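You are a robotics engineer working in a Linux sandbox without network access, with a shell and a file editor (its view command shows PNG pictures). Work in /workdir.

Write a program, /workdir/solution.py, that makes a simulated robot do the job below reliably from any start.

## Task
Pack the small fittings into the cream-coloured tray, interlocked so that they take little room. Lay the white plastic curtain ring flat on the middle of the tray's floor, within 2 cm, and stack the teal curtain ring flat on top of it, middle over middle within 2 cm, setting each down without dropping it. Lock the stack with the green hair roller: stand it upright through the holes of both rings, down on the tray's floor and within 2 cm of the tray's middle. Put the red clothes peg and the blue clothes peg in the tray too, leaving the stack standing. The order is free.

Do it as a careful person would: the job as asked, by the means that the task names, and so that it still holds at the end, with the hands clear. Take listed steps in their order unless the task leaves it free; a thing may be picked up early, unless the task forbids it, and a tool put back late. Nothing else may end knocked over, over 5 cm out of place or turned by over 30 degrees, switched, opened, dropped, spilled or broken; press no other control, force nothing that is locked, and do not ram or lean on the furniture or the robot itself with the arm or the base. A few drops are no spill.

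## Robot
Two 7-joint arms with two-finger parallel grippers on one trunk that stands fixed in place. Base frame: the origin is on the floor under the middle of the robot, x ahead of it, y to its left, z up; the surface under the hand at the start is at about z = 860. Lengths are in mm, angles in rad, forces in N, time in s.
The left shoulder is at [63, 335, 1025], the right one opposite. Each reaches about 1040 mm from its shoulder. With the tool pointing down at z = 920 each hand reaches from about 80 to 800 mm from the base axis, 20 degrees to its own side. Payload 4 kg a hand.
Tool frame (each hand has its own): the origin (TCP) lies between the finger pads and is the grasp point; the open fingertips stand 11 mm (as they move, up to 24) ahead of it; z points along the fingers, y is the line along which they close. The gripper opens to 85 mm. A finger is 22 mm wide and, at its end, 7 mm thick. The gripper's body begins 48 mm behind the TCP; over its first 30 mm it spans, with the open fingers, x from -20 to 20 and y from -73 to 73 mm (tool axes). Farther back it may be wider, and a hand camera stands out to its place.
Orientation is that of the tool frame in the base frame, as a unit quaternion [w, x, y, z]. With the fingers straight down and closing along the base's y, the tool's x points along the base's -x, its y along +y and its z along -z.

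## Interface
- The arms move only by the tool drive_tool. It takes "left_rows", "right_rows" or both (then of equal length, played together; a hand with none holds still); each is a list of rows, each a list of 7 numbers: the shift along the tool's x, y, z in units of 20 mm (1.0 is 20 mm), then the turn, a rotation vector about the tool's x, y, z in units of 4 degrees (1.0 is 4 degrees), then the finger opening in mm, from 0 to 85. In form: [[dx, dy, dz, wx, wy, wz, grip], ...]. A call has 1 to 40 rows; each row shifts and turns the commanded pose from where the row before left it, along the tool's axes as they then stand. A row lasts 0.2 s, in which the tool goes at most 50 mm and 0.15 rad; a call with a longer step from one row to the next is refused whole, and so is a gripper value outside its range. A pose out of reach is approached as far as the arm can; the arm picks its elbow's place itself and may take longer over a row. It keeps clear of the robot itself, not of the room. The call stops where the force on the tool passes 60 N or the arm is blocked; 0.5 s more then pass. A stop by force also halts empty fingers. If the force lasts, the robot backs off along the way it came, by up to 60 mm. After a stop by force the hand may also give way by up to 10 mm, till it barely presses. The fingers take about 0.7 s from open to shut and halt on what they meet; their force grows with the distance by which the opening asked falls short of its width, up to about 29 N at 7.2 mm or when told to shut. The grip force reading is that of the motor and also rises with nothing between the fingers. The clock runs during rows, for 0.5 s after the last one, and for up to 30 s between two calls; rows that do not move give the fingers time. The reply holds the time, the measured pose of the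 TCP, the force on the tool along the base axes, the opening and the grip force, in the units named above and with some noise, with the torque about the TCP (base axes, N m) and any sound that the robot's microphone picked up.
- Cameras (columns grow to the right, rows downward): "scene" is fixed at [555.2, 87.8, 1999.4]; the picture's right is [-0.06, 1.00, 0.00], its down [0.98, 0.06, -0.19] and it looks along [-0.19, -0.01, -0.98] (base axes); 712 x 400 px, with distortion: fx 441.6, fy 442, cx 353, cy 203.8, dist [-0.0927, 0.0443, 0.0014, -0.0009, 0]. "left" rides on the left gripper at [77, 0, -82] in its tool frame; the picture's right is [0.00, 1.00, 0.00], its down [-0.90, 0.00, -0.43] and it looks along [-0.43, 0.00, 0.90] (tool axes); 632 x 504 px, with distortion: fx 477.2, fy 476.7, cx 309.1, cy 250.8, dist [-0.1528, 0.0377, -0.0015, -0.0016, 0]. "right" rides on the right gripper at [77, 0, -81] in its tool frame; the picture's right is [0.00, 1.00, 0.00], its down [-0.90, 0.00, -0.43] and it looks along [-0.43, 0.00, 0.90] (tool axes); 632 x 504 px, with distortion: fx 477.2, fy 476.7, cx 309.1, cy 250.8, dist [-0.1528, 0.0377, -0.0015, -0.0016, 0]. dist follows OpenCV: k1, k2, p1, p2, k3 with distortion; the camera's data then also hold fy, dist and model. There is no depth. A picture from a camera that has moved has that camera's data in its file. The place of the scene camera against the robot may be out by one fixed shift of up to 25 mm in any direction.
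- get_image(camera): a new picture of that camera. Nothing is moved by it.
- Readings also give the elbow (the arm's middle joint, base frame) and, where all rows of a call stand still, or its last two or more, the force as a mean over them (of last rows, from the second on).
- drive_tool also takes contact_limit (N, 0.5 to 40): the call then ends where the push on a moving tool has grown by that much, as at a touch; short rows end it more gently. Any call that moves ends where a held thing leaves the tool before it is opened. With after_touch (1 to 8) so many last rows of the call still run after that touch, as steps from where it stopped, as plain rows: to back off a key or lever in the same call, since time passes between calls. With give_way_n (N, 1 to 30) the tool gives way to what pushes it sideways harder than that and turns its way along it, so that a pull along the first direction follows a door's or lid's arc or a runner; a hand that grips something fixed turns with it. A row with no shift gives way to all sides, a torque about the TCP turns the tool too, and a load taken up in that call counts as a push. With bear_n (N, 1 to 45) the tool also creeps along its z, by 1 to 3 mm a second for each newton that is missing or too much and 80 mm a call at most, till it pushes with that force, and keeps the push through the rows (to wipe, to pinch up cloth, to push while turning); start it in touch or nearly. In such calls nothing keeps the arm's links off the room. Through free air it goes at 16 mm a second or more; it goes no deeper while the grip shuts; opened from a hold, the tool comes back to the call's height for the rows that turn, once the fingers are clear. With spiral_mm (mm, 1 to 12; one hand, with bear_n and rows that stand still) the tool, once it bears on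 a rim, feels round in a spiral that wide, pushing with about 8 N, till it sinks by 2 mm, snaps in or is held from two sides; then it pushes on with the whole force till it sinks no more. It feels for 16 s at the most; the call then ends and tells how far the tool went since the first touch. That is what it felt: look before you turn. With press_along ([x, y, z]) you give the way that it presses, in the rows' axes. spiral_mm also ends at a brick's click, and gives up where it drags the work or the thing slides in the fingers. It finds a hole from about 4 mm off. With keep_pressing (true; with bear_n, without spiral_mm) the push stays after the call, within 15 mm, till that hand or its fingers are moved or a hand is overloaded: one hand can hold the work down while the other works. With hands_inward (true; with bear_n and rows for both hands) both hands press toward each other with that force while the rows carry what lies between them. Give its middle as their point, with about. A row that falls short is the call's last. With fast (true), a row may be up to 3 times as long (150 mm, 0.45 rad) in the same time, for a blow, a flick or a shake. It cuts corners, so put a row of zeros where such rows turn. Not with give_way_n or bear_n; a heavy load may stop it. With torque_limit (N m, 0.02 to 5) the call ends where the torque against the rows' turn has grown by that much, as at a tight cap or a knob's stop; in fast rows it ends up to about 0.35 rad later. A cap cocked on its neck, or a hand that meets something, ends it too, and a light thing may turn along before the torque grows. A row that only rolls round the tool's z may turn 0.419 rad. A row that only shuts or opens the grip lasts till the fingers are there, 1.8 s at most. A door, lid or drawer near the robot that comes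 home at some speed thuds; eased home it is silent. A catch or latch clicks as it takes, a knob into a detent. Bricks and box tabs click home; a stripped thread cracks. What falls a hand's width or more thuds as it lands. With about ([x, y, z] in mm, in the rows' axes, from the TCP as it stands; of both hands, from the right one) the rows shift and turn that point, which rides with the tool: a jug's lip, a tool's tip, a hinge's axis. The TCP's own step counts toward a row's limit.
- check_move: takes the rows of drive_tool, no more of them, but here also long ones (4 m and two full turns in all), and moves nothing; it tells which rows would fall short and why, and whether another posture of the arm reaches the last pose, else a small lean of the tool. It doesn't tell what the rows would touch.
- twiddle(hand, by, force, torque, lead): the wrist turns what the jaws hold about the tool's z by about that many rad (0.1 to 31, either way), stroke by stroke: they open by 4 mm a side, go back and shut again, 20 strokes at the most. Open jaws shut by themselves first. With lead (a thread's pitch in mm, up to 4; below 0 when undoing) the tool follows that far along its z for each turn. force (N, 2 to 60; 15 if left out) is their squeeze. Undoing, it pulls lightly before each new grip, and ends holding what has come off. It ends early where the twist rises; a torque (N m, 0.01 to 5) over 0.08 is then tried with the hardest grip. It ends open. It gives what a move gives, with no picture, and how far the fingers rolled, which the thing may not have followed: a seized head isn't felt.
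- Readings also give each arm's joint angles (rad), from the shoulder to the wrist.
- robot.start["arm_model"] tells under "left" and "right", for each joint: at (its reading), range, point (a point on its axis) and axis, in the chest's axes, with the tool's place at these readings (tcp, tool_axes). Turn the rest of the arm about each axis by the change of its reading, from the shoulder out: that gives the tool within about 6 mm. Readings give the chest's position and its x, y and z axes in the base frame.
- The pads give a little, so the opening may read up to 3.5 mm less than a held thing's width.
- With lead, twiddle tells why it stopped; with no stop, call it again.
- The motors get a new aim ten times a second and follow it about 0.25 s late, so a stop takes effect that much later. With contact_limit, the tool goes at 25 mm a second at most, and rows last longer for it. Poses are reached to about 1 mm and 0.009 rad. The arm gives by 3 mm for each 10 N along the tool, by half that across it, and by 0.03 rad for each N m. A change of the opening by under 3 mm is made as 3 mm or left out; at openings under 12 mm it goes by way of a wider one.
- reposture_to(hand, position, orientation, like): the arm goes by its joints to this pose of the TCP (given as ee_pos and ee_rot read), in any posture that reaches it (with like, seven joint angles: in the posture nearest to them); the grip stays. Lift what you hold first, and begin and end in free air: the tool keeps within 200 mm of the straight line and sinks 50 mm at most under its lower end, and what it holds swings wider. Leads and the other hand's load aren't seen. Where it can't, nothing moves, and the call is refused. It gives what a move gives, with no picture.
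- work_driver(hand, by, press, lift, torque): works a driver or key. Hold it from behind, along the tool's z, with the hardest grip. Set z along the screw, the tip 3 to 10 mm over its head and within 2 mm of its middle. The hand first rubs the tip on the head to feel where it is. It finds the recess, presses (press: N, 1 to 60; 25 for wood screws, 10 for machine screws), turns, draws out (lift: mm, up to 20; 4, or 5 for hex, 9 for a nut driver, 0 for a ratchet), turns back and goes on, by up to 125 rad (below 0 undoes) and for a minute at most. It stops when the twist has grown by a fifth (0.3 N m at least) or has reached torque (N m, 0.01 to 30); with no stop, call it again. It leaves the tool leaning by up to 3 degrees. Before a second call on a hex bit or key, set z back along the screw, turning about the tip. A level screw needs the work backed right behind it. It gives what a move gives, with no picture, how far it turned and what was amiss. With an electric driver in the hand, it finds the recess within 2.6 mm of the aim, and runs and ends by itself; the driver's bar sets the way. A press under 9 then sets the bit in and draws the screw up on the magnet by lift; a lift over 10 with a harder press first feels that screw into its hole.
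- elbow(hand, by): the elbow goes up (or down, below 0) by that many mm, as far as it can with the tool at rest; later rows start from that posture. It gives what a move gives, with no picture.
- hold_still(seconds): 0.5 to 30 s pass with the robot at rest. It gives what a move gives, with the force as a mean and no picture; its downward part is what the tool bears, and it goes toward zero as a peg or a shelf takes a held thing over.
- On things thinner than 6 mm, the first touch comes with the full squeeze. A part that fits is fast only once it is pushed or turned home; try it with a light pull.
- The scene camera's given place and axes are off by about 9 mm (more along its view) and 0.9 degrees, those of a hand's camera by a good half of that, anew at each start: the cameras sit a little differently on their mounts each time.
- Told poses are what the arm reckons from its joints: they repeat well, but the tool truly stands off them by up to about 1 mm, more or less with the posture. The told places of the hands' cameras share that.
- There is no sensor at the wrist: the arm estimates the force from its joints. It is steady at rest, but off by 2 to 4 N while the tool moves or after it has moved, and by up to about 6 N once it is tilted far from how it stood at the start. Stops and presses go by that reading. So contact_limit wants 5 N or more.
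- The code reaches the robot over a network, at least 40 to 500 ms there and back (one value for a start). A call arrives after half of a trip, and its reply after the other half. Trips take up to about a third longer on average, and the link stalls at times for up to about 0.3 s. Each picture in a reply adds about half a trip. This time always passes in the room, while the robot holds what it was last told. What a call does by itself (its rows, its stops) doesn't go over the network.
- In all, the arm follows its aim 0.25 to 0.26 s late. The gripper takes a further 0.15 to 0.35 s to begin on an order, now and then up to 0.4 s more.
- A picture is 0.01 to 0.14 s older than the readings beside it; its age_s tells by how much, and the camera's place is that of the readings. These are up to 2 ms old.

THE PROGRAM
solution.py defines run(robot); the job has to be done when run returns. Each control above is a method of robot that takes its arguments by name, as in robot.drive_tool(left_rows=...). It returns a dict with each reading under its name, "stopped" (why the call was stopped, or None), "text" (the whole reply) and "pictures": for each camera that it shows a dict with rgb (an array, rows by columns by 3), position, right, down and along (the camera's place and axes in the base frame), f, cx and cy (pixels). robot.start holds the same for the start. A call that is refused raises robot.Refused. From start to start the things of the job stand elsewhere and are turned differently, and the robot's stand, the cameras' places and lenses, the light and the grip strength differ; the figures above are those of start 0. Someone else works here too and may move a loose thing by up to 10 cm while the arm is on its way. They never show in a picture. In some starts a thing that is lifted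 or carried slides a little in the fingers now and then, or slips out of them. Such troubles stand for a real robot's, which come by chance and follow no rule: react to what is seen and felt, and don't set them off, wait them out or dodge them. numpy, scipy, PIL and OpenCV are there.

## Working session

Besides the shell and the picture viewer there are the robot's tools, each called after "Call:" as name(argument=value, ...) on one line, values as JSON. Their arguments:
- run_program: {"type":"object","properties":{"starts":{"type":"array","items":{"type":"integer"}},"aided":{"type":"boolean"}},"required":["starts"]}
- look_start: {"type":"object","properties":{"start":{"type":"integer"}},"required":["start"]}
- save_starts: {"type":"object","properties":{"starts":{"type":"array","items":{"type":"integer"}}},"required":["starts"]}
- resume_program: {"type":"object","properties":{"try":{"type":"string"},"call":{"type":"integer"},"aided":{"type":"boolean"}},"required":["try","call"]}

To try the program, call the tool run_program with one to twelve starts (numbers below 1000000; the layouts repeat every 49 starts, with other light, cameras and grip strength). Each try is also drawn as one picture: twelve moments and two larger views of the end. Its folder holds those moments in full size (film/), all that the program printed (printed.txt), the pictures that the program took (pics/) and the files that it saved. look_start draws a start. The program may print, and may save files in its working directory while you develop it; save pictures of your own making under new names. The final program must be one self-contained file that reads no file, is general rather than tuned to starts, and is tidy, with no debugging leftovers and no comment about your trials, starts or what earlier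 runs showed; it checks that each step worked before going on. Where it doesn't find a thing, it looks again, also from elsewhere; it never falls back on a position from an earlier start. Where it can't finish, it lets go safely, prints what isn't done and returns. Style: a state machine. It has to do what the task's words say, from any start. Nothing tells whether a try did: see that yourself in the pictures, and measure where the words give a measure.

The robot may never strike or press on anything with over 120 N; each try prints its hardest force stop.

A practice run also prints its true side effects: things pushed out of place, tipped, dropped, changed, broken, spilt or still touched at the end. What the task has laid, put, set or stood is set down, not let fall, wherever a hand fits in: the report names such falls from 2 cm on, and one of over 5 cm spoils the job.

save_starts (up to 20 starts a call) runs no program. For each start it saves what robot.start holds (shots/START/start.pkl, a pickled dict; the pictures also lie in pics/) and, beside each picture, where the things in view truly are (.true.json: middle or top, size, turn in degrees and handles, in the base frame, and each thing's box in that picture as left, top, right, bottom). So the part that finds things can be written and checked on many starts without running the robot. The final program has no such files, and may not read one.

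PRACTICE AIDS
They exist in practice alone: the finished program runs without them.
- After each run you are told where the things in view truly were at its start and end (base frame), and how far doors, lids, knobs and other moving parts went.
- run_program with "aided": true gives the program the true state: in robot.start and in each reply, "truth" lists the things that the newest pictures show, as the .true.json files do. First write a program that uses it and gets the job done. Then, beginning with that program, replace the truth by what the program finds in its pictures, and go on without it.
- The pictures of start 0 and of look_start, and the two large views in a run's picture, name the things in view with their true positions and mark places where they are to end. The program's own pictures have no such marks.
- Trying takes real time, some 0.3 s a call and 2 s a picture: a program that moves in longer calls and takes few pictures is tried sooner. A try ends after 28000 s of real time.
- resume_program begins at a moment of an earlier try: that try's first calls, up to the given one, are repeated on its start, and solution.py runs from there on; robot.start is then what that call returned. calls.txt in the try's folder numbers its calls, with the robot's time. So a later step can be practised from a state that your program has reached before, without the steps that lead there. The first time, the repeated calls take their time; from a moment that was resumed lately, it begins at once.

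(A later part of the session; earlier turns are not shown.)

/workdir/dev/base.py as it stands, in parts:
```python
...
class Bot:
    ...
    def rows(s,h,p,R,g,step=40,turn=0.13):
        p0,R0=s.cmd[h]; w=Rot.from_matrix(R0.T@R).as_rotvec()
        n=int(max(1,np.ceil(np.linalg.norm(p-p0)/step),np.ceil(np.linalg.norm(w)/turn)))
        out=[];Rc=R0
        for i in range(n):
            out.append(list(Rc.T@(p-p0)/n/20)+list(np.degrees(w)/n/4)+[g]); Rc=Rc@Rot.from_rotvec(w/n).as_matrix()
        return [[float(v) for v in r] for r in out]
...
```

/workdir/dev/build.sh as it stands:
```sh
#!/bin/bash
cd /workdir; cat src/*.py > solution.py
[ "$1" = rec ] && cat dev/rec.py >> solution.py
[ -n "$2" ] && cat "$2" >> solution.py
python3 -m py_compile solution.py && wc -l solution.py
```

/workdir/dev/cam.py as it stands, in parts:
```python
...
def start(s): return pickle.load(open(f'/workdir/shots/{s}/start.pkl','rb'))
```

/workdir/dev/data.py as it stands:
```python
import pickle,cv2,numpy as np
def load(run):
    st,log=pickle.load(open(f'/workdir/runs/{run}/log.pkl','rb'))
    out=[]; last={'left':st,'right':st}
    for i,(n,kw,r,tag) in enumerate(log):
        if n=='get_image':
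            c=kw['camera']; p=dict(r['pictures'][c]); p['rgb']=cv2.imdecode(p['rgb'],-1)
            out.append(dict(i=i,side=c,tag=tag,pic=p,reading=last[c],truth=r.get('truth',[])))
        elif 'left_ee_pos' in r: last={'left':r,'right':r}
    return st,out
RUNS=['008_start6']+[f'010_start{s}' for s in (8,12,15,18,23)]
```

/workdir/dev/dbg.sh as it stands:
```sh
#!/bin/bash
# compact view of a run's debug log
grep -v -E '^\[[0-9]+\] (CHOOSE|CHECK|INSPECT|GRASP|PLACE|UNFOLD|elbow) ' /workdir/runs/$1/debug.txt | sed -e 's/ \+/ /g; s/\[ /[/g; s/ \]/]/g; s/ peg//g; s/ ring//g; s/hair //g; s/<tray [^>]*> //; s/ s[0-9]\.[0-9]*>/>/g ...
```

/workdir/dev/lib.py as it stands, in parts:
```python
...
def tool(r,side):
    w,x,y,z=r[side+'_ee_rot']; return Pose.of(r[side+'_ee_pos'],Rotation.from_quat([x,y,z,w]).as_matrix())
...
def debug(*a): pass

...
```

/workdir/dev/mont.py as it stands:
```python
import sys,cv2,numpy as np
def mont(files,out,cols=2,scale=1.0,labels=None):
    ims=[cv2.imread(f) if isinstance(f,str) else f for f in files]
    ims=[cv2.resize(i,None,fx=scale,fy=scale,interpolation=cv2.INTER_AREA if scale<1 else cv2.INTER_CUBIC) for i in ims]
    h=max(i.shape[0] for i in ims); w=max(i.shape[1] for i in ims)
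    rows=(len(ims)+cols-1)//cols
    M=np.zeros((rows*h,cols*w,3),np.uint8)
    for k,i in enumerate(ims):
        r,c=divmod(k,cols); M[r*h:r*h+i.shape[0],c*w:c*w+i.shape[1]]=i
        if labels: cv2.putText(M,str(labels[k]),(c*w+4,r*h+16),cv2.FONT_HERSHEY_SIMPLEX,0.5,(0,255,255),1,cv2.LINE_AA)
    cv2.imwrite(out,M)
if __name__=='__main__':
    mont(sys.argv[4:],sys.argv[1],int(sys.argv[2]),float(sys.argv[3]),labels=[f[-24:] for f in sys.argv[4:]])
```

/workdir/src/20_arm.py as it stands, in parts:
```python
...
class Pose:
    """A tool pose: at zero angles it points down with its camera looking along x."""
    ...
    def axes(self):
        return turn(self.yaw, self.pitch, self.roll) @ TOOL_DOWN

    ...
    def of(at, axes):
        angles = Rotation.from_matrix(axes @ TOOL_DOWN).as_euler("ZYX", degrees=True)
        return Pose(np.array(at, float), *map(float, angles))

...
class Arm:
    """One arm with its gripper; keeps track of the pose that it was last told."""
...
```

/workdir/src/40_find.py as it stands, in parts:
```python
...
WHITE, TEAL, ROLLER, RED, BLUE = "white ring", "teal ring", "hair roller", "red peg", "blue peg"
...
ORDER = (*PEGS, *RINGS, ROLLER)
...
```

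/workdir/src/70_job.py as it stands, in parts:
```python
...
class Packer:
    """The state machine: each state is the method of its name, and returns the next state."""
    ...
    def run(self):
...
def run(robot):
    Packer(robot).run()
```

```bash
cd /workdir && rm -f runs/015_start22/cal.pkl runs/013_start6/cal.pkl runs/016_start10/cal.pkl /tmp/pegs_015_start22.pkl; dev/dbg.sh 016_start19 200 | tail -32; dev/dbg.sh 016_start20 200 | grep -E "wall|SURVEY|grasp <teal|placing <teal"; grep -h -E " (held|try|aim) " runs/01[56]_*/debug.txt | grep -E "held" | awk '{$1="";print}' | tr '\n' ';'
```

```text
[178] width 46.90
[179] placing <teal [521.3 63.1 882.] y220> ([521.4 63. 899.5] y160 p0 r0) o56 room12
[184] aim [0.1 0. 0.] -0.23
[189] set down 0.10 46.90
[199] tray <teal [521.6 62.9 882.] y219> <white [521.4 63.1 870.] y40> <red [506.1 116.2 870.] y15> <blue [537.9 10.4 870.] y15> 
[199] SQUARE roller
[203] pinch 46.90 [0. -0.4 0.] 3.44
[209] pinch 46.90 [0.3 -0.3 -0.8] 16.84
[215] pinch 46.90 [0.8 -0.4 -0.5] 6.54
[225] tray <teal [522.4 62.6 882.] y219> <white [521.5 63. 870.] y219> <red [506. 116.4 870.] y15> <blue [537.9 10.4 870.] y14> 
[235] grasp <roller [360.4 318.4 891.] y4> ([360.4 318.4 923.9] y124 p0 r0) o42 room825
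[239] width 28.10
[243] grasp <roller [361.2 318.5 891.] y34> ([361.2 318.5 923.9] y154 p0 r0) o42 room105
[247] width 24.40
[248] INSERT roller
[248] placing <roller [522.4 62.6 895.] y339> ([522.5 61.9 928.1] y99 p0 r0) o33 room45
[253] aim [-0.2 0.8 0.] 0.42
[253] held 0.76 [3. -0.9 -2.4]
[255] aim [0.3 -0.3 0.] 0.07
[255] held 0.94 [-1.1 -1.9 -0.5]
[260] try [0. 0.] [-0.2 -0.2 24.5]
[266] try [0.4 0.4] [-0.3 -0.3 24.6]
[271] try [0.6 0.4] [1. 1.1 24.6]
[275] try [0.8 -0.2] [1.1 -0.7 12.5]
[280] try [0.8 0.2] [0.9 1. 12.3]
[284] try [1.4 -1.6] [2.1 -2. 12.6]
[290] try [0.2 -1.2] [0.8 -1.3 12.5]
[296] try [2.2 -0.2] [3.2 -0.8 12.]
[302] try [-0.2 -0.4] [0.2 -0.4 12.5]
[308] try [2. 0.2] [2.2 0.1 0.6]
[318] tray <teal [522.4 63.8 882.] y219> <roller [523.1 63. 895.] y334> <white [521.5 63. 870.] y219> <red [506. 116.5 870.] y15> <blue [538.3 10.5 870.] y15> 
[318] FINISH roller
[11] SURVEY None
[40] wall -589.00 <red [271. -163.8 867.] y246> <roller [268.2 206.1 891.] y0> <blue [312. -87.8 867.] y148> <white [400.7 -92.4 866.] y0>
[164] SURVEY teal
[200] wall -589.00 <red [376.4 77.1 870.] y301> <roller [266.6 207.6 889.6] y6> <blue [473. 134.3 870.] y122> <white [425.5 105.7 870.] y240> <teal [696. 488.8 866.] y0>
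[222] grasp <teal [694.3 487.8 866.] y172> ([690. 482.4 885.8] y-128 p20 r0) o64 room10
[227] placing <teal [425.3 105.9 882.] y480> ([418.8 105.9 901.4] y-180 p20 r0) o56 room17
 held 0.96 [-0.7 -1.1 0.1]; held 0.84 [ 0.5 1. -1.1]; held 0.97 [ 0.7 1.1 -1.2]; held 0.85 [ 1.1 1.6 -0.7]; held 0.92 [ 0.8 1.2 -0.7]; held 1.00 [ 0.6 0.5 -0.6]; held 0.90 [0. 1.3 0.4]; held 0.88 [-1.2 -0.9 0.6]; held 0.84 [ 0.3 -0.3 -0.7]; held 0.95 [ 0.1 -0.5 -0.5]; held 0.76 [ 3. -0.9 -2.4]; held 0.94 [-1.1 -1.9 -0.5]; held 0.90 [ 0.2 -0. -1.1]; held 0.97 [ 0.9 -0.1 0.3]; held 0.98 [-0.3 -0.6 -0.4];
```

```bash
cd /workdir && cat > dev/drop.py <<'E'
import random as _random
SALT, CHANCE = "a", {RED: .3, BLUE: .3, WHITE: .3, TEAL: .4, ROLLER: .8}
def _run(rec):
    rng = _random.Random(str(rec.start['left_ee_pos']) + SALT)
    packer = Packer(rec)
    plan = {name: rng.randint(0, 3) for name in ORDER if rng.random() < CHANCE[name]}
    debug("plan", str(plan))
    orig = Arm.drive
    def drive(self, rows, **options):
        name = packer.name
        if packer.held and name in plan and not options and any(abs(x) > 1e-9 for r in rows for x in r[:6]):
            plan[name] -= 1
            if plan[name] < 0:
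                del plan[name]
                orig(self, rows[:rng.randint(1, len(rows))])
                debug("dropping", name, self.pose)
                orig(self, [[0] * 6 + [min(85, self.width + 14)]] * 2)
                orig(self, [[0] * 6 + [0]] * 2)
                self.reading = dict(self.reading, stopped="the held thing left the tool")
                return
        orig(self, rows, **options)
    Arm.drive = drive
    try: packer.run()
    finally: Arm.drive = orig
E
dev/build.sh rec dev/drop.py
```

```text
1797 solution.py
```

Call:
run_program(starts=[10,21,24,26,27,28], aided=true)

```text
start 10: the program ran to its end; ended at 624 s after 403 calls; force stops 0; side effects: none; picture: runs/017_start10/film.png
truly, at the start (base frame, mm): curtain ring middle [380.0, -277.0, 866.0], turned 130.0 degrees; sorting tray top [399.0, -20.0, 864.0], turned 79.0 degrees; curtain ring middle [264.0, 293.0, 866.0], turned -177.0 degrees; hair roller middle [506.0, 280.0, 891.0], turned -138.0 degrees; clothes peg middle [311.0, -433.0, 866.0], turned 147.0 degrees; sorting tray middle [399.0, -20.0, 882.0], turned 79.0 degrees; clothes peg middle [319.0, -288.0, 866.0], turned -76.0 degrees; rechargeable battery middle [545.0, 88.0, 885.0], turned -90.0 degrees; rechargeable battery middle [565.0, 120.0, 885.0], turned -90.0 degrees; rechargeable battery middle [545.0, 24.0, 885.0], turned -90.0 degrees; rechargeable battery middle [565.0, 56.0, 885.0], turned -90.0 degrees; peg jaw middle [327.0, -288.0, 866.0], turned to -0.0 degrees (shut 0.0, open 18.0); wax tin middle [620.0, 250.0, 895.0], turned -90.0 degrees; bath sponge middle [580.0, -250.0, 876.0]; peg jaw middle [305.0, -439.0, 866.0], turned to -0.0 degrees (shut 0.0, open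 18.0); wax warmer dial middle [723.0, 240.0, 903.0], turned to 0.0 degrees (shut 0.0, open 240.0)
truly, at the end (base frame, mm): curtain ring middle [398.0, -17.0, 870.0], turned 140.0 degrees; sorting tray top [399.0, -20.0, 864.0], turned 79.0 degrees; curtain ring middle [398.0, -17.0, 882.0], turned 140.0 degrees; hair roller middle [398.0, -18.0, 895.0], turned -160.0 degrees; clothes peg middle [339.0, -6.0, 870.0], turned -98.0 degrees; sorting tray middle [399.0, -20.0, 882.0], turned 79.0 degrees; clothes peg middle [449.0, -29.0, 870.0], turned -102.0 degrees; teal gel nail stand middle [580.0, 450.0, 873.0], turned -90.0 degrees; nail polish bottle middle [610.0, 350.0, 896.0], turned -70.0 degrees; bath sponge middle [580.0, -250.0, 876.0]
truly, parts that move: peg jaw turns from 0 (shut) to 18 (open) degrees: -0 at the start, -0 to -0 on the way, -0 at the end; peg jaw turns from 0 (shut) to 18 (open) degrees: -0 at the start, -0 to -0 on the way, -0 at the end; wax warmer dial turns from 0 (shut) to 240 (open) degrees: 0 at the start, 0 to 0 on the way, 0 at the end; peg jaw turns from 0 (shut) to 18 (open) degrees: -0 at the start, -0 to -0 on the way, -0 at the end; battery charger switch turns from 0 (shut) to 20 (open) degrees: 0 at the start, 0 to 0 on the way, 0 at the end; water flosser switch turns from 0 (shut) to 20 (open) degrees: -0 at the start, -0 to -0 on the way, -0 at the end; peg jaw turns from 0 (shut) to 18 (open) degrees: -0 at the start, -0 to -0 on the way, -0 at the end; peg jaw turns from 0 (shut) to 18 (open) degrees: -0 at the start, -0 to -0 on the way, -0 at the end
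grasp, red peg: the fingers met something on the way down
place, white ring: the held thing left the tool
grasp, hair roller: the held thing left the tool
Done: the stack is locked and both pegs are in the tray.

start 21: the program ran to its end; ended at 1078 s after 723 calls; force stops 0; side effects: hair roller tipped; picture: runs/017_start21/film.png
truly, at the start (base frame, mm): curtain ring middle [393.0, -245.0, 866.0], turned -86.0 degrees; sorting tray top [327.0, 64.0, 864.0], turned -36.0 degrees; curtain ring middle [517.0, 195.0, 866.0], turned 2.0 degrees; hair roller middle [470.0, 348.0, 891.0], turned -18.0 degrees; clothes peg middle [473.0, -402.0, 866.0], turned 84.0 degrees; sorting tray middle [327.0, 64.0, 882.0], turned -36.0 degrees; clothes peg middle [327.0, -346.0, 866.0], turned 101.0 degrees; rechargeable battery middle [553.0, 88.0, 885.0], turned -90.0 degrees; rechargeable battery middle [553.0, 24.0, 885.0], turned -90.0 degrees; rechargeable battery middle [573.0, 120.0, 885.0], turned -90.0 degrees; rechargeable battery middle [573.0, 56.0, 885.0], turned -90.0 degrees; peg jaw middle [319.0, -346.0, 866.0], turned to -0.0 degrees (shut 0.0, open 18.0); wax tin middle [620.0, 250.0, 895.0], turned -90.0 degrees; bath sponge middle [580.0, -250.0, 876.0]; peg jaw middle [465.0, -399.0, 866.0], turned to -0.0 degrees (shut 0.0, open 18.0); wax warmer dial middle [723.0, 240.0, 903.0], turned to 0.0 degrees (shut 0.0, open 240.0)
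truly, at the end (base frame, mm): curtain ring middle [327.0, 64.0, 870.0], turned -85.0 degrees; sorting tray top [329.0, 64.0, 864.0], turned -36.0 degrees; curtain ring middle [327.0, 64.0, 882.0], turned -26.0 degrees; hair roller middle [442.0, 398.0, 872.0], turned 176.0 degrees; clothes peg middle [297.0, 23.0, 870.0], turned 143.0 degrees; sorting tray middle [329.0, 64.0, 882.0], turned -36.0 degrees; clothes peg middle [373.0, 142.0, 870.0], turned 149.0 degrees; peg jaw middle [367.0, 136.0, 870.0], turned to -0.0 degrees (shut 0.0, open 18.0); teal gel nail stand middle [580.0, 450.0, 873.0], turned -90.0 degrees; nail polish bottle middle [610.0, 350.0, 896.0], turned -70.0 degrees; bath sponge middle [580.0, -250.0, 876.0]
truly, parts that move: peg jaw turns from 0 (shut) to 18 (open) degrees: -0 at the start, -0 to -0 on the way, -0 at the end; peg jaw turns from 0 (shut) to 18 (open) degrees: -0 at the start, -0 to -0 on the way, -0 at the end; wax warmer dial turns from 0 (shut) to 240 (open) degrees: 0 at the start, 0 to 0 on the way, 0 at the end; water flosser switch turns from 0 (shut) to 20 (open) degrees: -0 at the start, -0 to -0 on the way, -0 at the end; peg jaw turns from 0 (shut) to 18 (open) degrees: -0 at the start, -0 to -0 on the way, -0 at the end; peg jaw turns from 0 (shut) to 18 (open) degrees: -0 at the start, -0 to -0 on the way, -0 at the end; peg jaw turns from 0 (shut) to 18 (open) degrees: -0 at the start, -0 to -0 on the way, -0 at the end; peg jaw turns from 0 (shut) to 18 (open) degrees: -0 at the start, -0 to -0 on the way, -0 at the end
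grasp, red peg: the grip reads 0.0 mm
grasp, blue peg: the held thing left the tool
insert, hair roller: the held thing left the tool
grasp, hair roller: the grip reads 19.2 mm
grasp, hair roller: stopped in row 3 (left hand): the held thing left the tool; the commanded pose is now the measured one
grasp, hair roller: the grip reads 21.8 mm
grasp, hair roller: the grip reads 18.5 mm
grasp, hair roller: stopped in row 3 (left hand): the held thing left the tool; the commanded pose is now the measured one
grasp, hair roller: the grip reads 20.7 mm
grasp, hair roller: the grip reads 21.8 mm
Not done: hair roller

start 24: the program ran to its end; ended at 690 s after 405 calls; force stops 0; side effects: hair roller tipped; peg was dropped, not set down; clothes peg was let fall 7 cm into its place; picture: runs/017_start24/film.png
truly, at the start (base frame, mm): curtain ring middle [488.0, -173.0, 866.0], turned -152.0 degrees; sorting tray top [433.0, -23.0, 864.0], turned 82.0 degrees; curtain ring middle [503.0, 267.0, 866.0], turned -62.0 degrees; hair roller middle [351.0, 197.0, 891.0], turned -22.0 degrees; clothes peg middle [367.0, -400.0, 866.0], turned -45.0 degrees; sorting tray middle [433.0, -23.0, 882.0], turned 82.0 degrees; clothes peg middle [335.0, -276.0, 866.0], turned -49.0 degrees; peg jaw middle [342.0, -272.0, 866.0], turned to -0.0 degrees (shut 0.0, open 18.0); rechargeable battery middle [643.0, 38.0, 885.0], turned -90.0 degrees; wax tin middle [670.0, 200.0, 895.0], turned -90.0 degrees; rechargeable battery middle [663.0, 70.0, 885.0], turned -90.0 degrees; peg jaw middle [374.0, -396.0, 866.0], turned to -0.0 degrees (shut 0.0, open 18.0); rechargeable battery middle [663.0, 6.0, 885.0], turned -90.0 degrees; rechargeable battery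 middle [643.0, -26.0, 885.0], turned -90.0 degrees; bath sponge middle [630.0, -300.0, 876.0]; nail polish bottle middle [660.0, 300.0, 896.0], turned -70.0 degrees
truly, at the end (base frame, mm): curtain ring middle [432.0, -22.0, 870.0], turned -100.0 degrees; sorting tray top [433.0, -23.0, 864.0], turned 82.0 degrees; curtain ring middle [432.0, -22.0, 882.0], turned -100.0 degrees; hair roller middle [431.0, -22.0, 895.0], turned 140.0 degrees; clothes peg middle [381.0, -14.0, 870.0], turned 81.0 degrees; sorting tray middle [433.0, -23.0, 882.0], turned 82.0 degrees; clothes peg middle [483.0, -26.0, 870.0], turned -99.0 degrees; teal gel nail stand middle [630.0, 400.0, 873.0], turned -90.0 degrees
truly, parts that move: peg jaw turns from 0 (shut) to 18 (open) degrees: -0 at the start, -0 to -0 on the way, -0 at the end; peg jaw turns from 0 (shut) to 18 (open) degrees: -0 at the start, -0 to -0 on the way, -0 at the end; wax warmer dial turns from 0 (shut) to 240 (open) degrees: 0 at the start, 0 to 0 on the way, 0 at the end; water flosser switch turns from 0 (shut) to 20 (open) degrees: -0 at the start, -0 to -0 on the way, -0 at the end; peg jaw turns from 0 (shut) to 18 (open) degrees: -0 at the start, -0 to -0 on the way, -0 at the end; peg jaw turns from 0 (shut) to 18 (open) degrees: -0 at the start, -0 to -0 on the way, -0 at the end; peg jaw turns from 0 (shut) to 18 (open) degrees: -0 at the start, -0 to -0 on the way, -0 at the end; peg jaw turns from 0 (shut) to 18 (open) degrees: -0 at the start, -0 to -0 on the way, -0 at the end
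place, blue peg: the held thing left the tool
grasp, hair roller: the held thing left the tool
Done: the stack is locked and both pegs are in the tray.

start 26: the program ran to its end; ended at 645 s after 384 calls; force stops 0; side effects: hair roller tipped; hair roller was dropped, not set down; hair roller was let fall 7 cm into its place; picture: runs/017_start26/film.png
truly, at the start (base frame, mm): curtain ring middle [316.0, -476.0, 866.0], turned -58.0 degrees; sorting tray top [352.0, 21.0, 864.0], turned 46.0 degrees; curtain ring middle [563.0, 40.0, 866.0], turned 142.0 degrees; hair roller middle [315.0, 181.0, 891.0], turned 24.0 degrees; clothes peg middle [459.0, -527.0, 866.0], turned 170.0 degrees; sorting tray middle [352.0, 21.0, 882.0], turned 46.0 degrees; clothes peg middle [290.0, -356.0, 866.0], turned 145.0 degrees; peg jaw middle [455.0, -535.0, 866.0], turned to -0.0 degrees (shut 0.0, open 18.0); peg jaw middle [284.0, -362.0, 866.0], turned to -0.0 degrees (shut 0.0, open 18.0); rechargeable battery middle [650.0, -71.0, 885.0], turned -90.0 degrees; rechargeable battery middle [630.0, -103.0, 885.0], turned -90.0 degrees; electric toothbrush middle [700.0, -130.0, 971.0], turned -90.0 degrees; bath sponge middle [580.0, -250.0, 876.0]; glass cloth middle [652.0, -482.0, 863.0], its own corners [[534.0, -376.0, 863.0], [544.0, -593.0, 863.0], [763.0, -584.0, 863.0], [754.0, -367.0, 863.0]], 100% lying open; rechargeable battery middle [650.0, -135.0, 885.0], turned -90.0 degrees; wax tin middle [620.0, 250.0, 895.0], turned -90.0 degrees
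truly, at the end (base frame, mm): curtain ring middle [352.0, 21.0, 870.0], turned 42.0 degrees; sorting tray top [352.0, 22.0, 864.0], turned 46.0 degrees; curtain ring middle [353.0, 27.0, 882.0], turned 108.0 degrees; hair roller middle [347.0, -30.0, 876.0], turned -74.0 degrees; clothes peg middle [397.0, -18.0, 870.0], turned -121.0 degrees; sorting tray middle [352.0, 22.0, 882.0], turned 46.0 degrees; clothes peg middle [308.0, 66.0, 870.0], turned -132.0 degrees; teal gel nail stand middle [580.0, 450.0, 873.0], turned -90.0 degrees; nail polish bottle middle [610.0, 350.0, 896.0], turned -70.0 degrees; bath sponge middle [580.0, -250.0, 876.0]; peg jaw middle [313.0, 59.0, 870.0], turned to -0.0 degrees (shut 0.0, open 18.0)
truly, parts that move: peg jaw turns from 0 (shut) to 18 (open) degrees: -0 at the start, -0 to -0 on the way, -0 at the end; peg jaw turns from 0 (shut) to 18 (open) degrees: -0 at the start, -0 to -0 on the way, -0 at the end; peg jaw turns from 0 (shut) to 18 (open) degrees: -0 at the start, -0 to -0 on the way, -0 at the end; wax warmer dial turns from 0 (shut) to 240 (open) degrees: 0 at the start, 0 to 0 on the way, 0 at the end; water flosser switch turns from 0 (shut) to 20 (open) degrees: -0 at the start, -0 to -0 on the way, -0 at the end; peg jaw turns from 0 (shut) to 18 (open) degrees: -0 at the start, -0 to -0 on the way, -0 at the end; peg jaw turns from 0 (shut) to 18 (open) degrees: -0 at the start, -0 to -0 on the way, -0 at the end; peg jaw turns from 0 (shut) to 18 (open) degrees: -0 at the start, -0 to -0 on the way, -0 at the end
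grasp, white ring: the held thing left the tool
place, teal ring: the held thing left the tool
insert, hair roller: the held thing left the tool
put_aside, hair roller: there is no room to set it down
put_aside, hair roller: there is no room to set it down
put_aside, hair roller: there is no room to set it down
put_aside, hair roller: there is no room to set it down
put_aside, hair roller: there is no room to set it down
put_aside, hair roller: there is no room to set it down
put_aside, hair roller: there is no room to set it down
put_aside, hair roller: there is no room to set it down
put_aside, hair roller: there is no room to set it down
put_aside, hair roller: there is no room to set it down
put_aside, hair roller: there is no room to set it down
put_aside, hair roller: there is no room to set it down
put_aside, hair roller: there is no room to set it down
put_aside, hair roller: there is no room to set it down
put_aside, hair roller: there is no room to set it down
put_aside, hair roller: there is no room to set it down
put_aside, hair roller: there is no room to set it down
put_aside, hair roller: there is no room to set it down
put_aside, hair roller: there is no room to set it down
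put_aside, hair roller: there is no room to set it down
put_aside, hair roller: there is no room to set it down
put_aside, hair roller: there is no room to set it down
Not done: teal ring, hair roller

start 27: the program ran to its end; ended at 900 s after 508 calls; force stops 0; side effects: curtain ring tipped; picture: runs/017_start27/film.png
truly, at the start (base frame, mm): curtain ring middle [345.0, -293.0, 866.0], turned -4.0 degrees; sorting tray top [394.0, -26.0, 864.0], turned 14.0 degrees; curtain ring middle [513.0, 144.0, 866.0], turned -157.0 degrees; hair roller middle [262.0, 117.0, 891.0], turned 175.0 degrees; clothes peg middle [267.0, -586.0, 866.0], turned -110.0 degrees; sorting tray middle [394.0, -26.0, 882.0], turned 14.0 degrees; clothes peg middle [323.0, -402.0, 866.0], turned -106.0 degrees; peg jaw middle [330.0, -406.0, 866.0], turned to -0.0 degrees (shut 0.0, open 18.0); bath sponge middle [580.0, -250.0, 876.0]; peg jaw middle [274.0, -590.0, 866.0], turned to -0.0 degrees (shut 0.0, open 18.0); glass cloth middle [652.0, -482.0, 863.0], its own corners [[534.0, -376.0, 863.0], [544.0, -593.0, 863.0], [763.0, -584.0, 863.0], [754.0, -367.0, 863.0]], 100% lying open; rechargeable battery middle [630.0, -157.0, 885.0], turned -90.0 degrees; rechargeable battery middle [630.0, -93.0, 885.0], turned -90.0 degrees; rechargeable battery middle [650.0, -61.0, 885.0], turned -90.0 degrees
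truly, at the end (base frame, mm): curtain ring middle [396.0, -26.0, 870.0], turned 20.0 degrees; sorting tray top [395.0, -27.0, 864.0], turned 14.0 degrees; curtain ring middle [396.0, -26.0, 882.0], turned -160.0 degrees; hair roller middle [396.0, -25.0, 895.0], turned -160.0 degrees; clothes peg middle [382.0, 26.0, 866.0], turned 6.0 degrees; sorting tray middle [395.0, -27.0, 882.0], turned 14.0 degrees; clothes peg middle [409.0, -76.0, 870.0], turned -165.0 degrees; bath sponge middle [580.0, -250.0, 876.0]; peg jaw middle [409.0, -85.0, 870.0], turned to -0.0 degrees (shut 0.0, open 18.0)
truly, parts that move: peg jaw turns from 0 (shut) to 18 (open) degrees: -0 at the start, -0 to -0 on the way, -0 at the end; peg jaw turns from 0 (shut) to 18 (open) degrees: -0 at the start, -0 to -0 on the way, -0 at the end; peg jaw turns from 0 (shut) to 18 (open) degrees: -0 at the start, -0 to -0 on the way, -0 at the end; battery charger switch turns from 0 (shut) to 20 (open) degrees: 0 at the start, 0 to 0 on the way, 0 at the end; wax warmer dial turns from 0 (shut) to 240 (open) degrees: 0 at the start, 0 to 0 on the way, 0 at the end; water flosser switch turns from 0 (shut) to 20 (open) degrees: -0 at the start, -0 to -0 on the way, -0 at the end; peg jaw turns from 0 (shut) to 18 (open) degrees: -0 at the start, -0 to -0 on the way, -0 at the end; peg jaw turns from 0 (shut) to 18 (open) degrees: -0 at the start, -0 to -0 on the way, -0 at the end
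grasp, red peg: the held thing left the tool
inspect, red peg: stopped in row 32 (right hand): the arm was blocked (forearm on something outside); the commanded pose is now the measured one
grasp, white ring: the grip reads 0.0 mm
place, white ring: the held thing left the tool
place, teal ring: the held thing left the tool
insert, hair roller: the held thing left the tool
Done: the stack is locked and both pegs are in the tray.

start 28: the program ran to its end; ended at 649 s after 430 calls; force stops 0; side effects: none; picture: runs/017_start28/film.png
truly, at the start (base frame, mm): curtain ring middle [291.0, -341.0, 866.0], turned -3.0 degrees; sorting tray top [328.0, 11.0, 864.0], turned -116.0 degrees; curtain ring middle [394.0, 413.0, 866.0], turned 95.0 degrees; hair roller middle [347.0, 199.0, 891.0], turned 129.0 degrees; clothes peg middle [423.0, -494.0, 866.0], turned 119.0 degrees; sorting tray middle [328.0, 11.0, 882.0], turned -116.0 degrees; clothes peg middle [566.0, -157.0, 866.0], turned 23.0 degrees; bath sponge middle [580.0, -250.0, 876.0]; peg jaw middle [564.0, -149.0, 866.0], turned to -0.0 degrees (shut 0.0, open 18.0); peg jaw middle [415.0, -496.0, 866.0], turned to -0.0 degrees (shut 0.0, open 18.0); rechargeable battery middle [630.0, 54.0, 885.0], turned -90.0 degrees; wax tin middle [620.0, 250.0, 895.0], turned -90.0 degrees; electric toothbrush middle [700.0, -130.0, 971.0], turned -90.0 degrees; rechargeable battery middle [650.0, 86.0, 885.0], turned -90.0 degrees; rechargeable battery middle [630.0, -10.0, 885.0], turned -90.0 degrees; rechargeable battery middle [650.0, 22.0, 885.0], turned -90.0 degrees
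truly, at the end (base frame, mm): curtain ring middle [327.0, 11.0, 870.0], turned 0.0 degrees; sorting tray top [328.0, 11.0, 864.0], turned -116.0 degrees; curtain ring middle [327.0, 11.0, 882.0], turned 59.0 degrees; hair roller middle [327.0, 11.0, 895.0], turned 60.0 degrees; clothes peg middle [381.0, -13.0, 870.0], turned 65.0 degrees; sorting tray middle [328.0, 11.0, 882.0], turned -116.0 degrees; clothes peg middle [282.0, 35.0, 870.0], turned 64.0 degrees; teal gel nail stand middle [580.0, 450.0, 873.0], turned -90.0 degrees; nail polish bottle middle [610.0, 350.0, 896.0], turned -70.0 degrees; bath sponge middle [580.0, -250.0, 876.0]
truly, parts that move: peg jaw turns from 0 (shut) to 18 (open) degrees: -0 at the start, -0 to -0 on the way, -0 at the end; peg jaw turns from 0 (shut) to 18 (open) degrees: -0 at the start, -0 to -0 on the way, -0 at the end; peg jaw turns from 0 (shut) to 18 (open) degrees: -0 at the start, -0 to -0 on the way, -0 at the end; wax warmer dial turns from 0 (shut) to 240 (open) degrees: 0 at the start, 0 to 0 on the way, 0 at the end; water flosser switch turns from 0 (shut) to 20 (open) degrees: -0 at the start, -0 to -0 on the way, -0 at the end; peg jaw turns from 0 (shut) to 18 (open) degrees: -0 at the start, -0 to -0 on the way, -0 at the end; peg jaw turns from 0 (shut) to 18 (open) degrees: -0 at the start, -0 to -0 on the way, -0 at the end; peg jaw turns from 0 (shut) to 18 (open) degrees: -0 at the start, -0 to -0 on the way, -0 at the end
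place, teal ring: the held thing left the tool
grasp, hair roller: the held thing left the tool
Done: the stack is locked and both pegs are in the tray.
```

```bash
cd /workdir && for r in runs/017_*; do touch $r/AIDED; done
dev/dbg.sh 017_start21 170 | sed -n '/insert, \|INSERT/,$p' | grep -v -E "^\[[0-9]+\] (tray|RECOVER)"; echo; dev/dbg.sh 017_start24 170 | grep -v -E "^\[[0-9]+\] (RECOVER|pinch|width)" | sed -n '8,20p;/dropping roller/,$p'
```

```text
[317] INSERT roller
[317] placing <roller [328.6 67.9 895.] y338> ([328.5 67.8 927.8] y-142 p0 r0) o33 room46
[321] dropping roller ([328.6 67.9 1013.5] y-142 p-0 r0)
[323] trouble the held thing left the tool
[342] grasp <roller [373.8 82.6 876.1] y153 s0.82 fallen> ([365.4 86.9 891.7] y153 p-10 r0) o38 room-2
[348] width 19.20
[350] trouble the grip reads 19.2 mm
[367] grasp <roller [379.4 78.3 876.1] y149 s0.91 fallen> ([369.1 84.6 890.1] y149 p0 r0) o46 room-0
[373] width 22.90
[374] trouble stopped in row 3 (left hand): the held thing left the tool; the commanded pose is now the measured one
[394] grasp <roller [381.3 78.5 876.1] y149 s0.87 fallen> ([371.1 84.8 890.1] y149 p0 r0) o46 room-0
[400] width 21.80
[402] trouble the grip reads 21.8 mm
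[419] grasp <roller [378.3 81.8 876.1] y148 s0.84 fallen> ([368.2 88.2 890.1] y148 p0 r0) o46 room-1
[425] width 18.50
[427] trouble the grip reads 18.5 mm
[445] grasp <roller [389.5 81.9 876.1] y149 s0.90 fallen> ([379.3 88.2 890.1] y149 p0 r0) o46 room-0
[451] width 22.90
[452] trouble stopped in row 3 (left hand): the held thing left the tool; the commanded pose is now the measured one
[472] grasp <roller [393.9 81.9 876.1] y132 s0.87 fallen> ([385.9 90.8 890.1] y132 p0 r0) o46 room-0
[478] width 20.70
[480] trouble the grip reads 20.7 mm
[497] grasp <roller [391.4 85.9 876.1] y131 s0.87 fallen> ([383.5 94.9 890.1] y131 p0 r0) o46 room-0
[503] width 21.80
[505] trouble the grip reads 21.8 mm
[523] grasp <roller [397.7 79.4 876.1] y116 s0.87 fallen> ([392.4 90.2 890.1] y-64 p0 r0) o38 room2
[527] width 27.80
[528] PUT_ASIDE roller
[528] placing <roller [440. 400. 872.1] y446 s0.87 fallen> ([440.8 411.7 885.5] y-94 p0 r0) o37 room52
[535] set down 0.20 27.80
[556] grasp <teal [314.8 68.5 882.] y337> ([314.8 68.5 899.3] y157 p0 r0) o56 room-0
[560] width 46.60
[561] PUT_ASIDE teal
[561] placing <teal [400. 240. 866.] y367> ([400.1 240. 883.4] y-173 p0 r0) o56 room21
[570] set down -0.20 46.60
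[589] SURVEY blue
[629] wall -640.00 <blue [370.3 141.4 871.] y148> <roller [440. 400. 872.1] y446 s0.87 fallen> <red [293.8 20.1 870.] y142> <white [326.6 65.6 867.1] y275> <teal [400. 24
[652] grasp <teal [401.2 240. 866.] y7> ([401.2 240. 883.3] y-113 p0 r0) o64 room50
[656] width 46.60
[657] placing <teal [326.2 62.1 882.] y335> ([326.2 62.1 899.8] y-145 p0 r0) o56 room24
[663] aim [1.5 2.1 0.] -1.23
[670] set down -0.10 46.60
[680] SURVEY blue
[710] wall -640.00 <blue [369.1 143.5 867.] y149> <roller [440. 400. 872.1] y446 s0.87 fallen> <red [294.2 20. 870.] y143> <white [327.7 64.2 870.] y274> <teal [327.1 64.
[719] FINISH blue

[46] tray 
[56] grasp <red [368.9 -395.8 867.] y316> ([378.2 -404.9 887.3] y136 p0 r0) o30 room75
[61] placing <red [374.9 -14.1 870.] y82> ([376.6 -1.4 891.3] y-98 p0 r0) o22 room5
[69] set down 1.20 12.50
[79] tray <red [375. -13.1 870.] y81> 
[89] grasp <blue [337.5 -273.9 867.] y311> ([346.1 -283.6 887.3] y-49 p0 r0) o30 room77
[94] placing <blue [486. -29. 870.] y262> ([484.2 -42. 890.9] y-98 p0 r0) o22 room5
[97] dropping blue ([484. -41.8 976.8] y-98 p0 r0)
[99] trouble the held thing left the tool
[109] tray <red [374.9 -13.3 870.] y81> <blue [483.6 -26.9 871.] y263> 
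[120] grasp <blue [483.4 -26.9 871.] y263> ([479.1 -39.5 893.8] y-97 p0 r7) o30 room13
[125] placing <blue [485.9 -29.2 870.] y262> ([481.5 -42. 892.4] y-98 p0 r7) o22 room11
[132] set down 1.10 12.50
[275] dropping roller ([352.1 199.2 1001.6] y157 p-0 r-0)
[277] trouble the held thing left the tool
[287] tray <teal [432.4 -21.5 882.] y261> <white [432. -22.3 870.] y260> <red [378.4 -14.1 870.] y78> <blue [488. -27. 870.] y261> 
[304] grasp <roller [303.6 207.8 872.1] y-174 s0.91 fallen> ([291.7 206.4 886.1] y-174 p0 r0) o46 room77
[309] PUT_ASIDE roller
[309] placing <roller [440. 400. 872.1] y-114 s0.91 fallen> ([435.1 388.8 886.6] y-114 p0 r0) o37 room966
[317] set down -0.10 27.70
[327] tray <teal [431.7 -21.5 882.] y261> <white [432. -22.3 870.] y260> <red [378.6 -14. 870.] y78> <blue [488. -27.1 870.] y262> 
[338] grasp <roller [441.3 400. 872.1] y67 s0.88 fallen> ([452.5 426.4 885.] y67 p55 r0) o46 room1075
[343] STAND_UP roller
[348] set down -1.34 28.10
[360] grasp <roller [441.9 400.9 891.] y-8> ([441.9 400.9 923.9] y52 p0 r0) o42 room8
[368] grasp <roller [441.6 400.9 891.] y4> ([441.6 400.9 923.9] y64 p0 r0) o42 room13
[376] grasp <roller [441.7 400.9 891.] y38> ([441.7 400.9 923.9] y98 p0 r0) o42 room9
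[381] INSERT roller
[381] placing <roller [431.7 -21.5 895.] y321> ([431.9 -21.5 927.6] y21 p0 r0) o33 room46
[387] aim [0.2 0.5 0.] -1.28
[387] held 0.91 [-0.5 0.7 -0.3]
[391] try [0. 0.] [0. -0.6 0.3]
[401] tray <teal [431.6 -21.7 882.] y261> <white [432. -22.3 870.] y260> <roller [431.2 -22. 895.] y314> <red [377.7 -12.5 870.] y81> <blue [488.7 -26.1 870.] y262> 
[401] FINISH roller
```

```bash
cd /workdir && cat dev/lg.py; grep -n -B12 -A3 "blocked" runs/017_start27/debug.txt | cut -c1-220; cat > dev/t.py <<'E'
from lib import *
st,log=pickle.load(open('runs/017_start27/log.pkl','rb'))
k=[i for i,l in enumerate(log) if 'blocked' in str(l[2].get('stopped'))][0]
for i in range(k-4,k+4):
    n,kw,r,tag=log[i]
    if 'right_ee_pos' in r: p=tool(r,'right'); print(i,n,len(kw.get('right_rows',[])),p.at,round(p.yaw),round(p.pitch),np.array(r['right_joint angles']),np.array(r['right_elbow']),np.array(r['right_contact_force']))
print(k,log[k][2]['tail'])
E
dev/py dev/t.py; ls runs/017_start27/film | head -20
```

```text
import pickle,sys,numpy as np
from scipy.spatial.transform import Rotation as R
def yaw(q):
    w,x,y,z=q; return R.from_matrix(R.from_quat([x,y,z,w]).as_matrix()@np.diag([-1,1,-1.])).as_euler('ZYX',degrees=True).round(1)
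if __name__=='__main__':
    st,log=pickle.load(open(f'/workdir/runs/{sys.argv[1]}/log.pkl','rb'))
    a,b=int(sys.argv[2]),int(sys.argv[3])
    for s in ('left','right'): print('start',s,st[s+'_ee_pos'],yaw(st[s+'_ee_rot']),st[s+'_joint angles'],st[s+'_elbow'])
    for i,(n,kw,r,tag) in list(enumerate(log))[a:b]:
        if n=='get_image': print(i,n,kw,tag); continue
        s=kw.get('hand') or ('left' if 'left_rows' in kw else 'right')
        print(i,n,s,len(kw.get(s+'_rows',[])),round(r['t'],1),np.round(r[s+'_ee_pos'],1),yaw(r[s+'_ee_rot']),np.round(r[s+'_joint angles'],2),np.round(r[s+'_elbow']),r[s+'_width'],np.round(r[s+'_contact_force'],1),r['stopped'] or '')
48-[82] grasp <red peg [ 273.  -588.7  866. ] y250 s1.16> ([ 272.5 -590.1  888.6] y-110 p-28 r0) o30 room18
49-[86] width 12.50
50-[87] dropping red peg ([ 272.5 -591.   902.5] y-110 p-28 r-0)
51-[89] trouble the held thing left the tool
52-[89] RECOVER red peg
53-[91] CHECK red peg
54-[93] elbow 34.94 0.40
55-[94] elbow 140.74 0.19
56-[100] tray <tray [394.8 -25.9 864. ] y14 s1.00> 
57-[100] CHOOSE red peg
58-[100] INSPECT red peg
59-[102] elbow 12.08 0.27
60:[104] trouble stopped in row 32 (right hand): the arm was blocked (forearm on something outside); the commanded pose is now the measured one
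61-[104] RECOVER red peg
62-[104] CHECK red peg
63-[106] elbow 58.05 0.70
100 drive_tool 1 [ 318.3   -2.6 1120.1] -17 0 [ 0.79  0.25 -0.16  1.33  0.04  1.56  1.9 ] [ 138. -260. 1432.] [ 1.7 -0.1  0.2]
101 reposture_to 0 [ 318.4   -2.6 1120.2] -17 0 [ 0.68  0.27 -0.31  1.32  0.08  1.56  1.86] [ 148.  -267.  1431.1] [ 0.   0.3 -0.4]
102 drive_tool 40 [ 189.9 -273.2 1120. ] -171 0 [ 0.17 -0.43 -0.11  1.92 -0.04  1.64 -0.12] [-111.  -364.9 1408. ] [-0.1 -0.5 -2.1]
103 drive_tool 32 [ 104.8 -474.9 1120.6] -13 0 [-1.18 -0.41  0.04  1.92  0.02  1.62 -2.15] [  -8.2 -179.1 1412.1] [0.1 0.1 0.1]
104 drive_tool 2 [ 144.1 -489.3 1120.5] -13 0 [-1.17 -0.33 -0.05  1.87 -0.01  1.59 -2.25] [   1.9 -208.  1423.1] [ 0.3 -0.2 -1. ]
105 reposture_to 0 [ 143.4 -488.6 1120.4] -13 0 [-0.56 -0.36  0.3   1.89  0.11  1.6  -2.52] [ -68.1 -255.  1418.9] [-0.2 -0.6 -0.1]
106 drive_tool 25 [ 405.5  -74.8 1119.8] 102 0 [ 0.32  0.32 -0.46  1.28  0.14  1.58 -2.12] [ 183.  -295.9 1426. ] [-1.1  0.3  0.3]
103 4.8]
chest axes: [[1.0, 0.0, 0.0], [0.0, 1.0, 0.0], [0.0, 0.0, 1.0]]
hardest press of base, trunk or arm so far: 62 N
stops so far: 1
stopped in row 32 (right hand): the arm was blocked (forearm on something outside); the commanded pose is now the measured one
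00_0s.png
01_40s.png
02_69s.png
03_122s.png
04_154s.png
05_224s.png
06_282s.png
07_388s.png
08_485s.png
09_663s.png
10_777s.png
11_900s.png
```

```bash
cd /workdir && cat > dev/t.py <<'E'
from lib import *
st,log=pickle.load(open('runs/017_start27/log.pkl','rb'))
p=tool(log[102][2],'right')
for k,r in enumerate(log[103][1]['right_rows']):
    p=Pose.of(p.at+p.axes@np.array(r[:3])*20,p.axes@Rotation.from_rotvec(np.array(r[3:6])*4,degrees=True).as_matrix())
    if k>=24: print(k+1,p.at,round(p.yaw))
print(log[103][2]['right_ee_pos'], log[103][2]['t']-log[102][2]['t'])
E
dev/py dev/t.py; grep -E "^\[(6|7|8)[0-9]\]" runs/017_start27/debug.txt | cut -c1-200; grep wall runs/017_start27/debug.txt | cut -c1-40; python3 - <<'E'
import cv2,numpy as np
a=cv2.imread('/workdir/runs/017_start27/film/04_154s.png'); b=cv2.imread('/workdir/runs/017_start27/film/05_224s.png'); print(a.shape)
cv2.imwrite('/workdir/view/a.png',np.hstack([a,b]))
E
```

```text
25 [ 110.   -441.99 1119.51] 19
26 [ 106.8  -448.75 1119.49] 13
27 [ 103.6  -455.51 1119.47] 8
28 [ 100.39 -462.27 1119.45] 3
29 [  97.19 -469.03 1119.43] -2
30 [  93.99 -475.79 1119.42] -7
31 [  90.78 -482.55 1119.4 ] -12
32 [  87.58 -489.31 1119.38] -17
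[104.8, -474.9, 1120.6] 8.399999999999977
[60] CHOOSE red peg
[60] INSPECT red peg
[61] elbow 47.74 0.14
[62] elbow 24.94 0.20
[68] GRASP red peg
[69] elbow 45.52 0.06
[70] elbow 39.01 0.19
[72] CHOOSE red peg
[72] INSPECT red peg
[73] elbow 80.65 0.05
[74] elbow 83.07 0.14
[80] GRASP red peg
[82] grasp <red peg [ 273.  -588.7  866. ] y250 s1.16> ([ 272.5 -590.1  888.6] y-110 p-28 r0) o30 room18
[86] width 12.50
[87] dropping red peg ([ 272.5 -591.   902.5] y-110 p-28 r-0)
[89] trouble the held thing left the tool
[89] RECOVER red peg
[40] wall -639.00 <tray [394.4 -25.9 864
(400, 640, 3)
```

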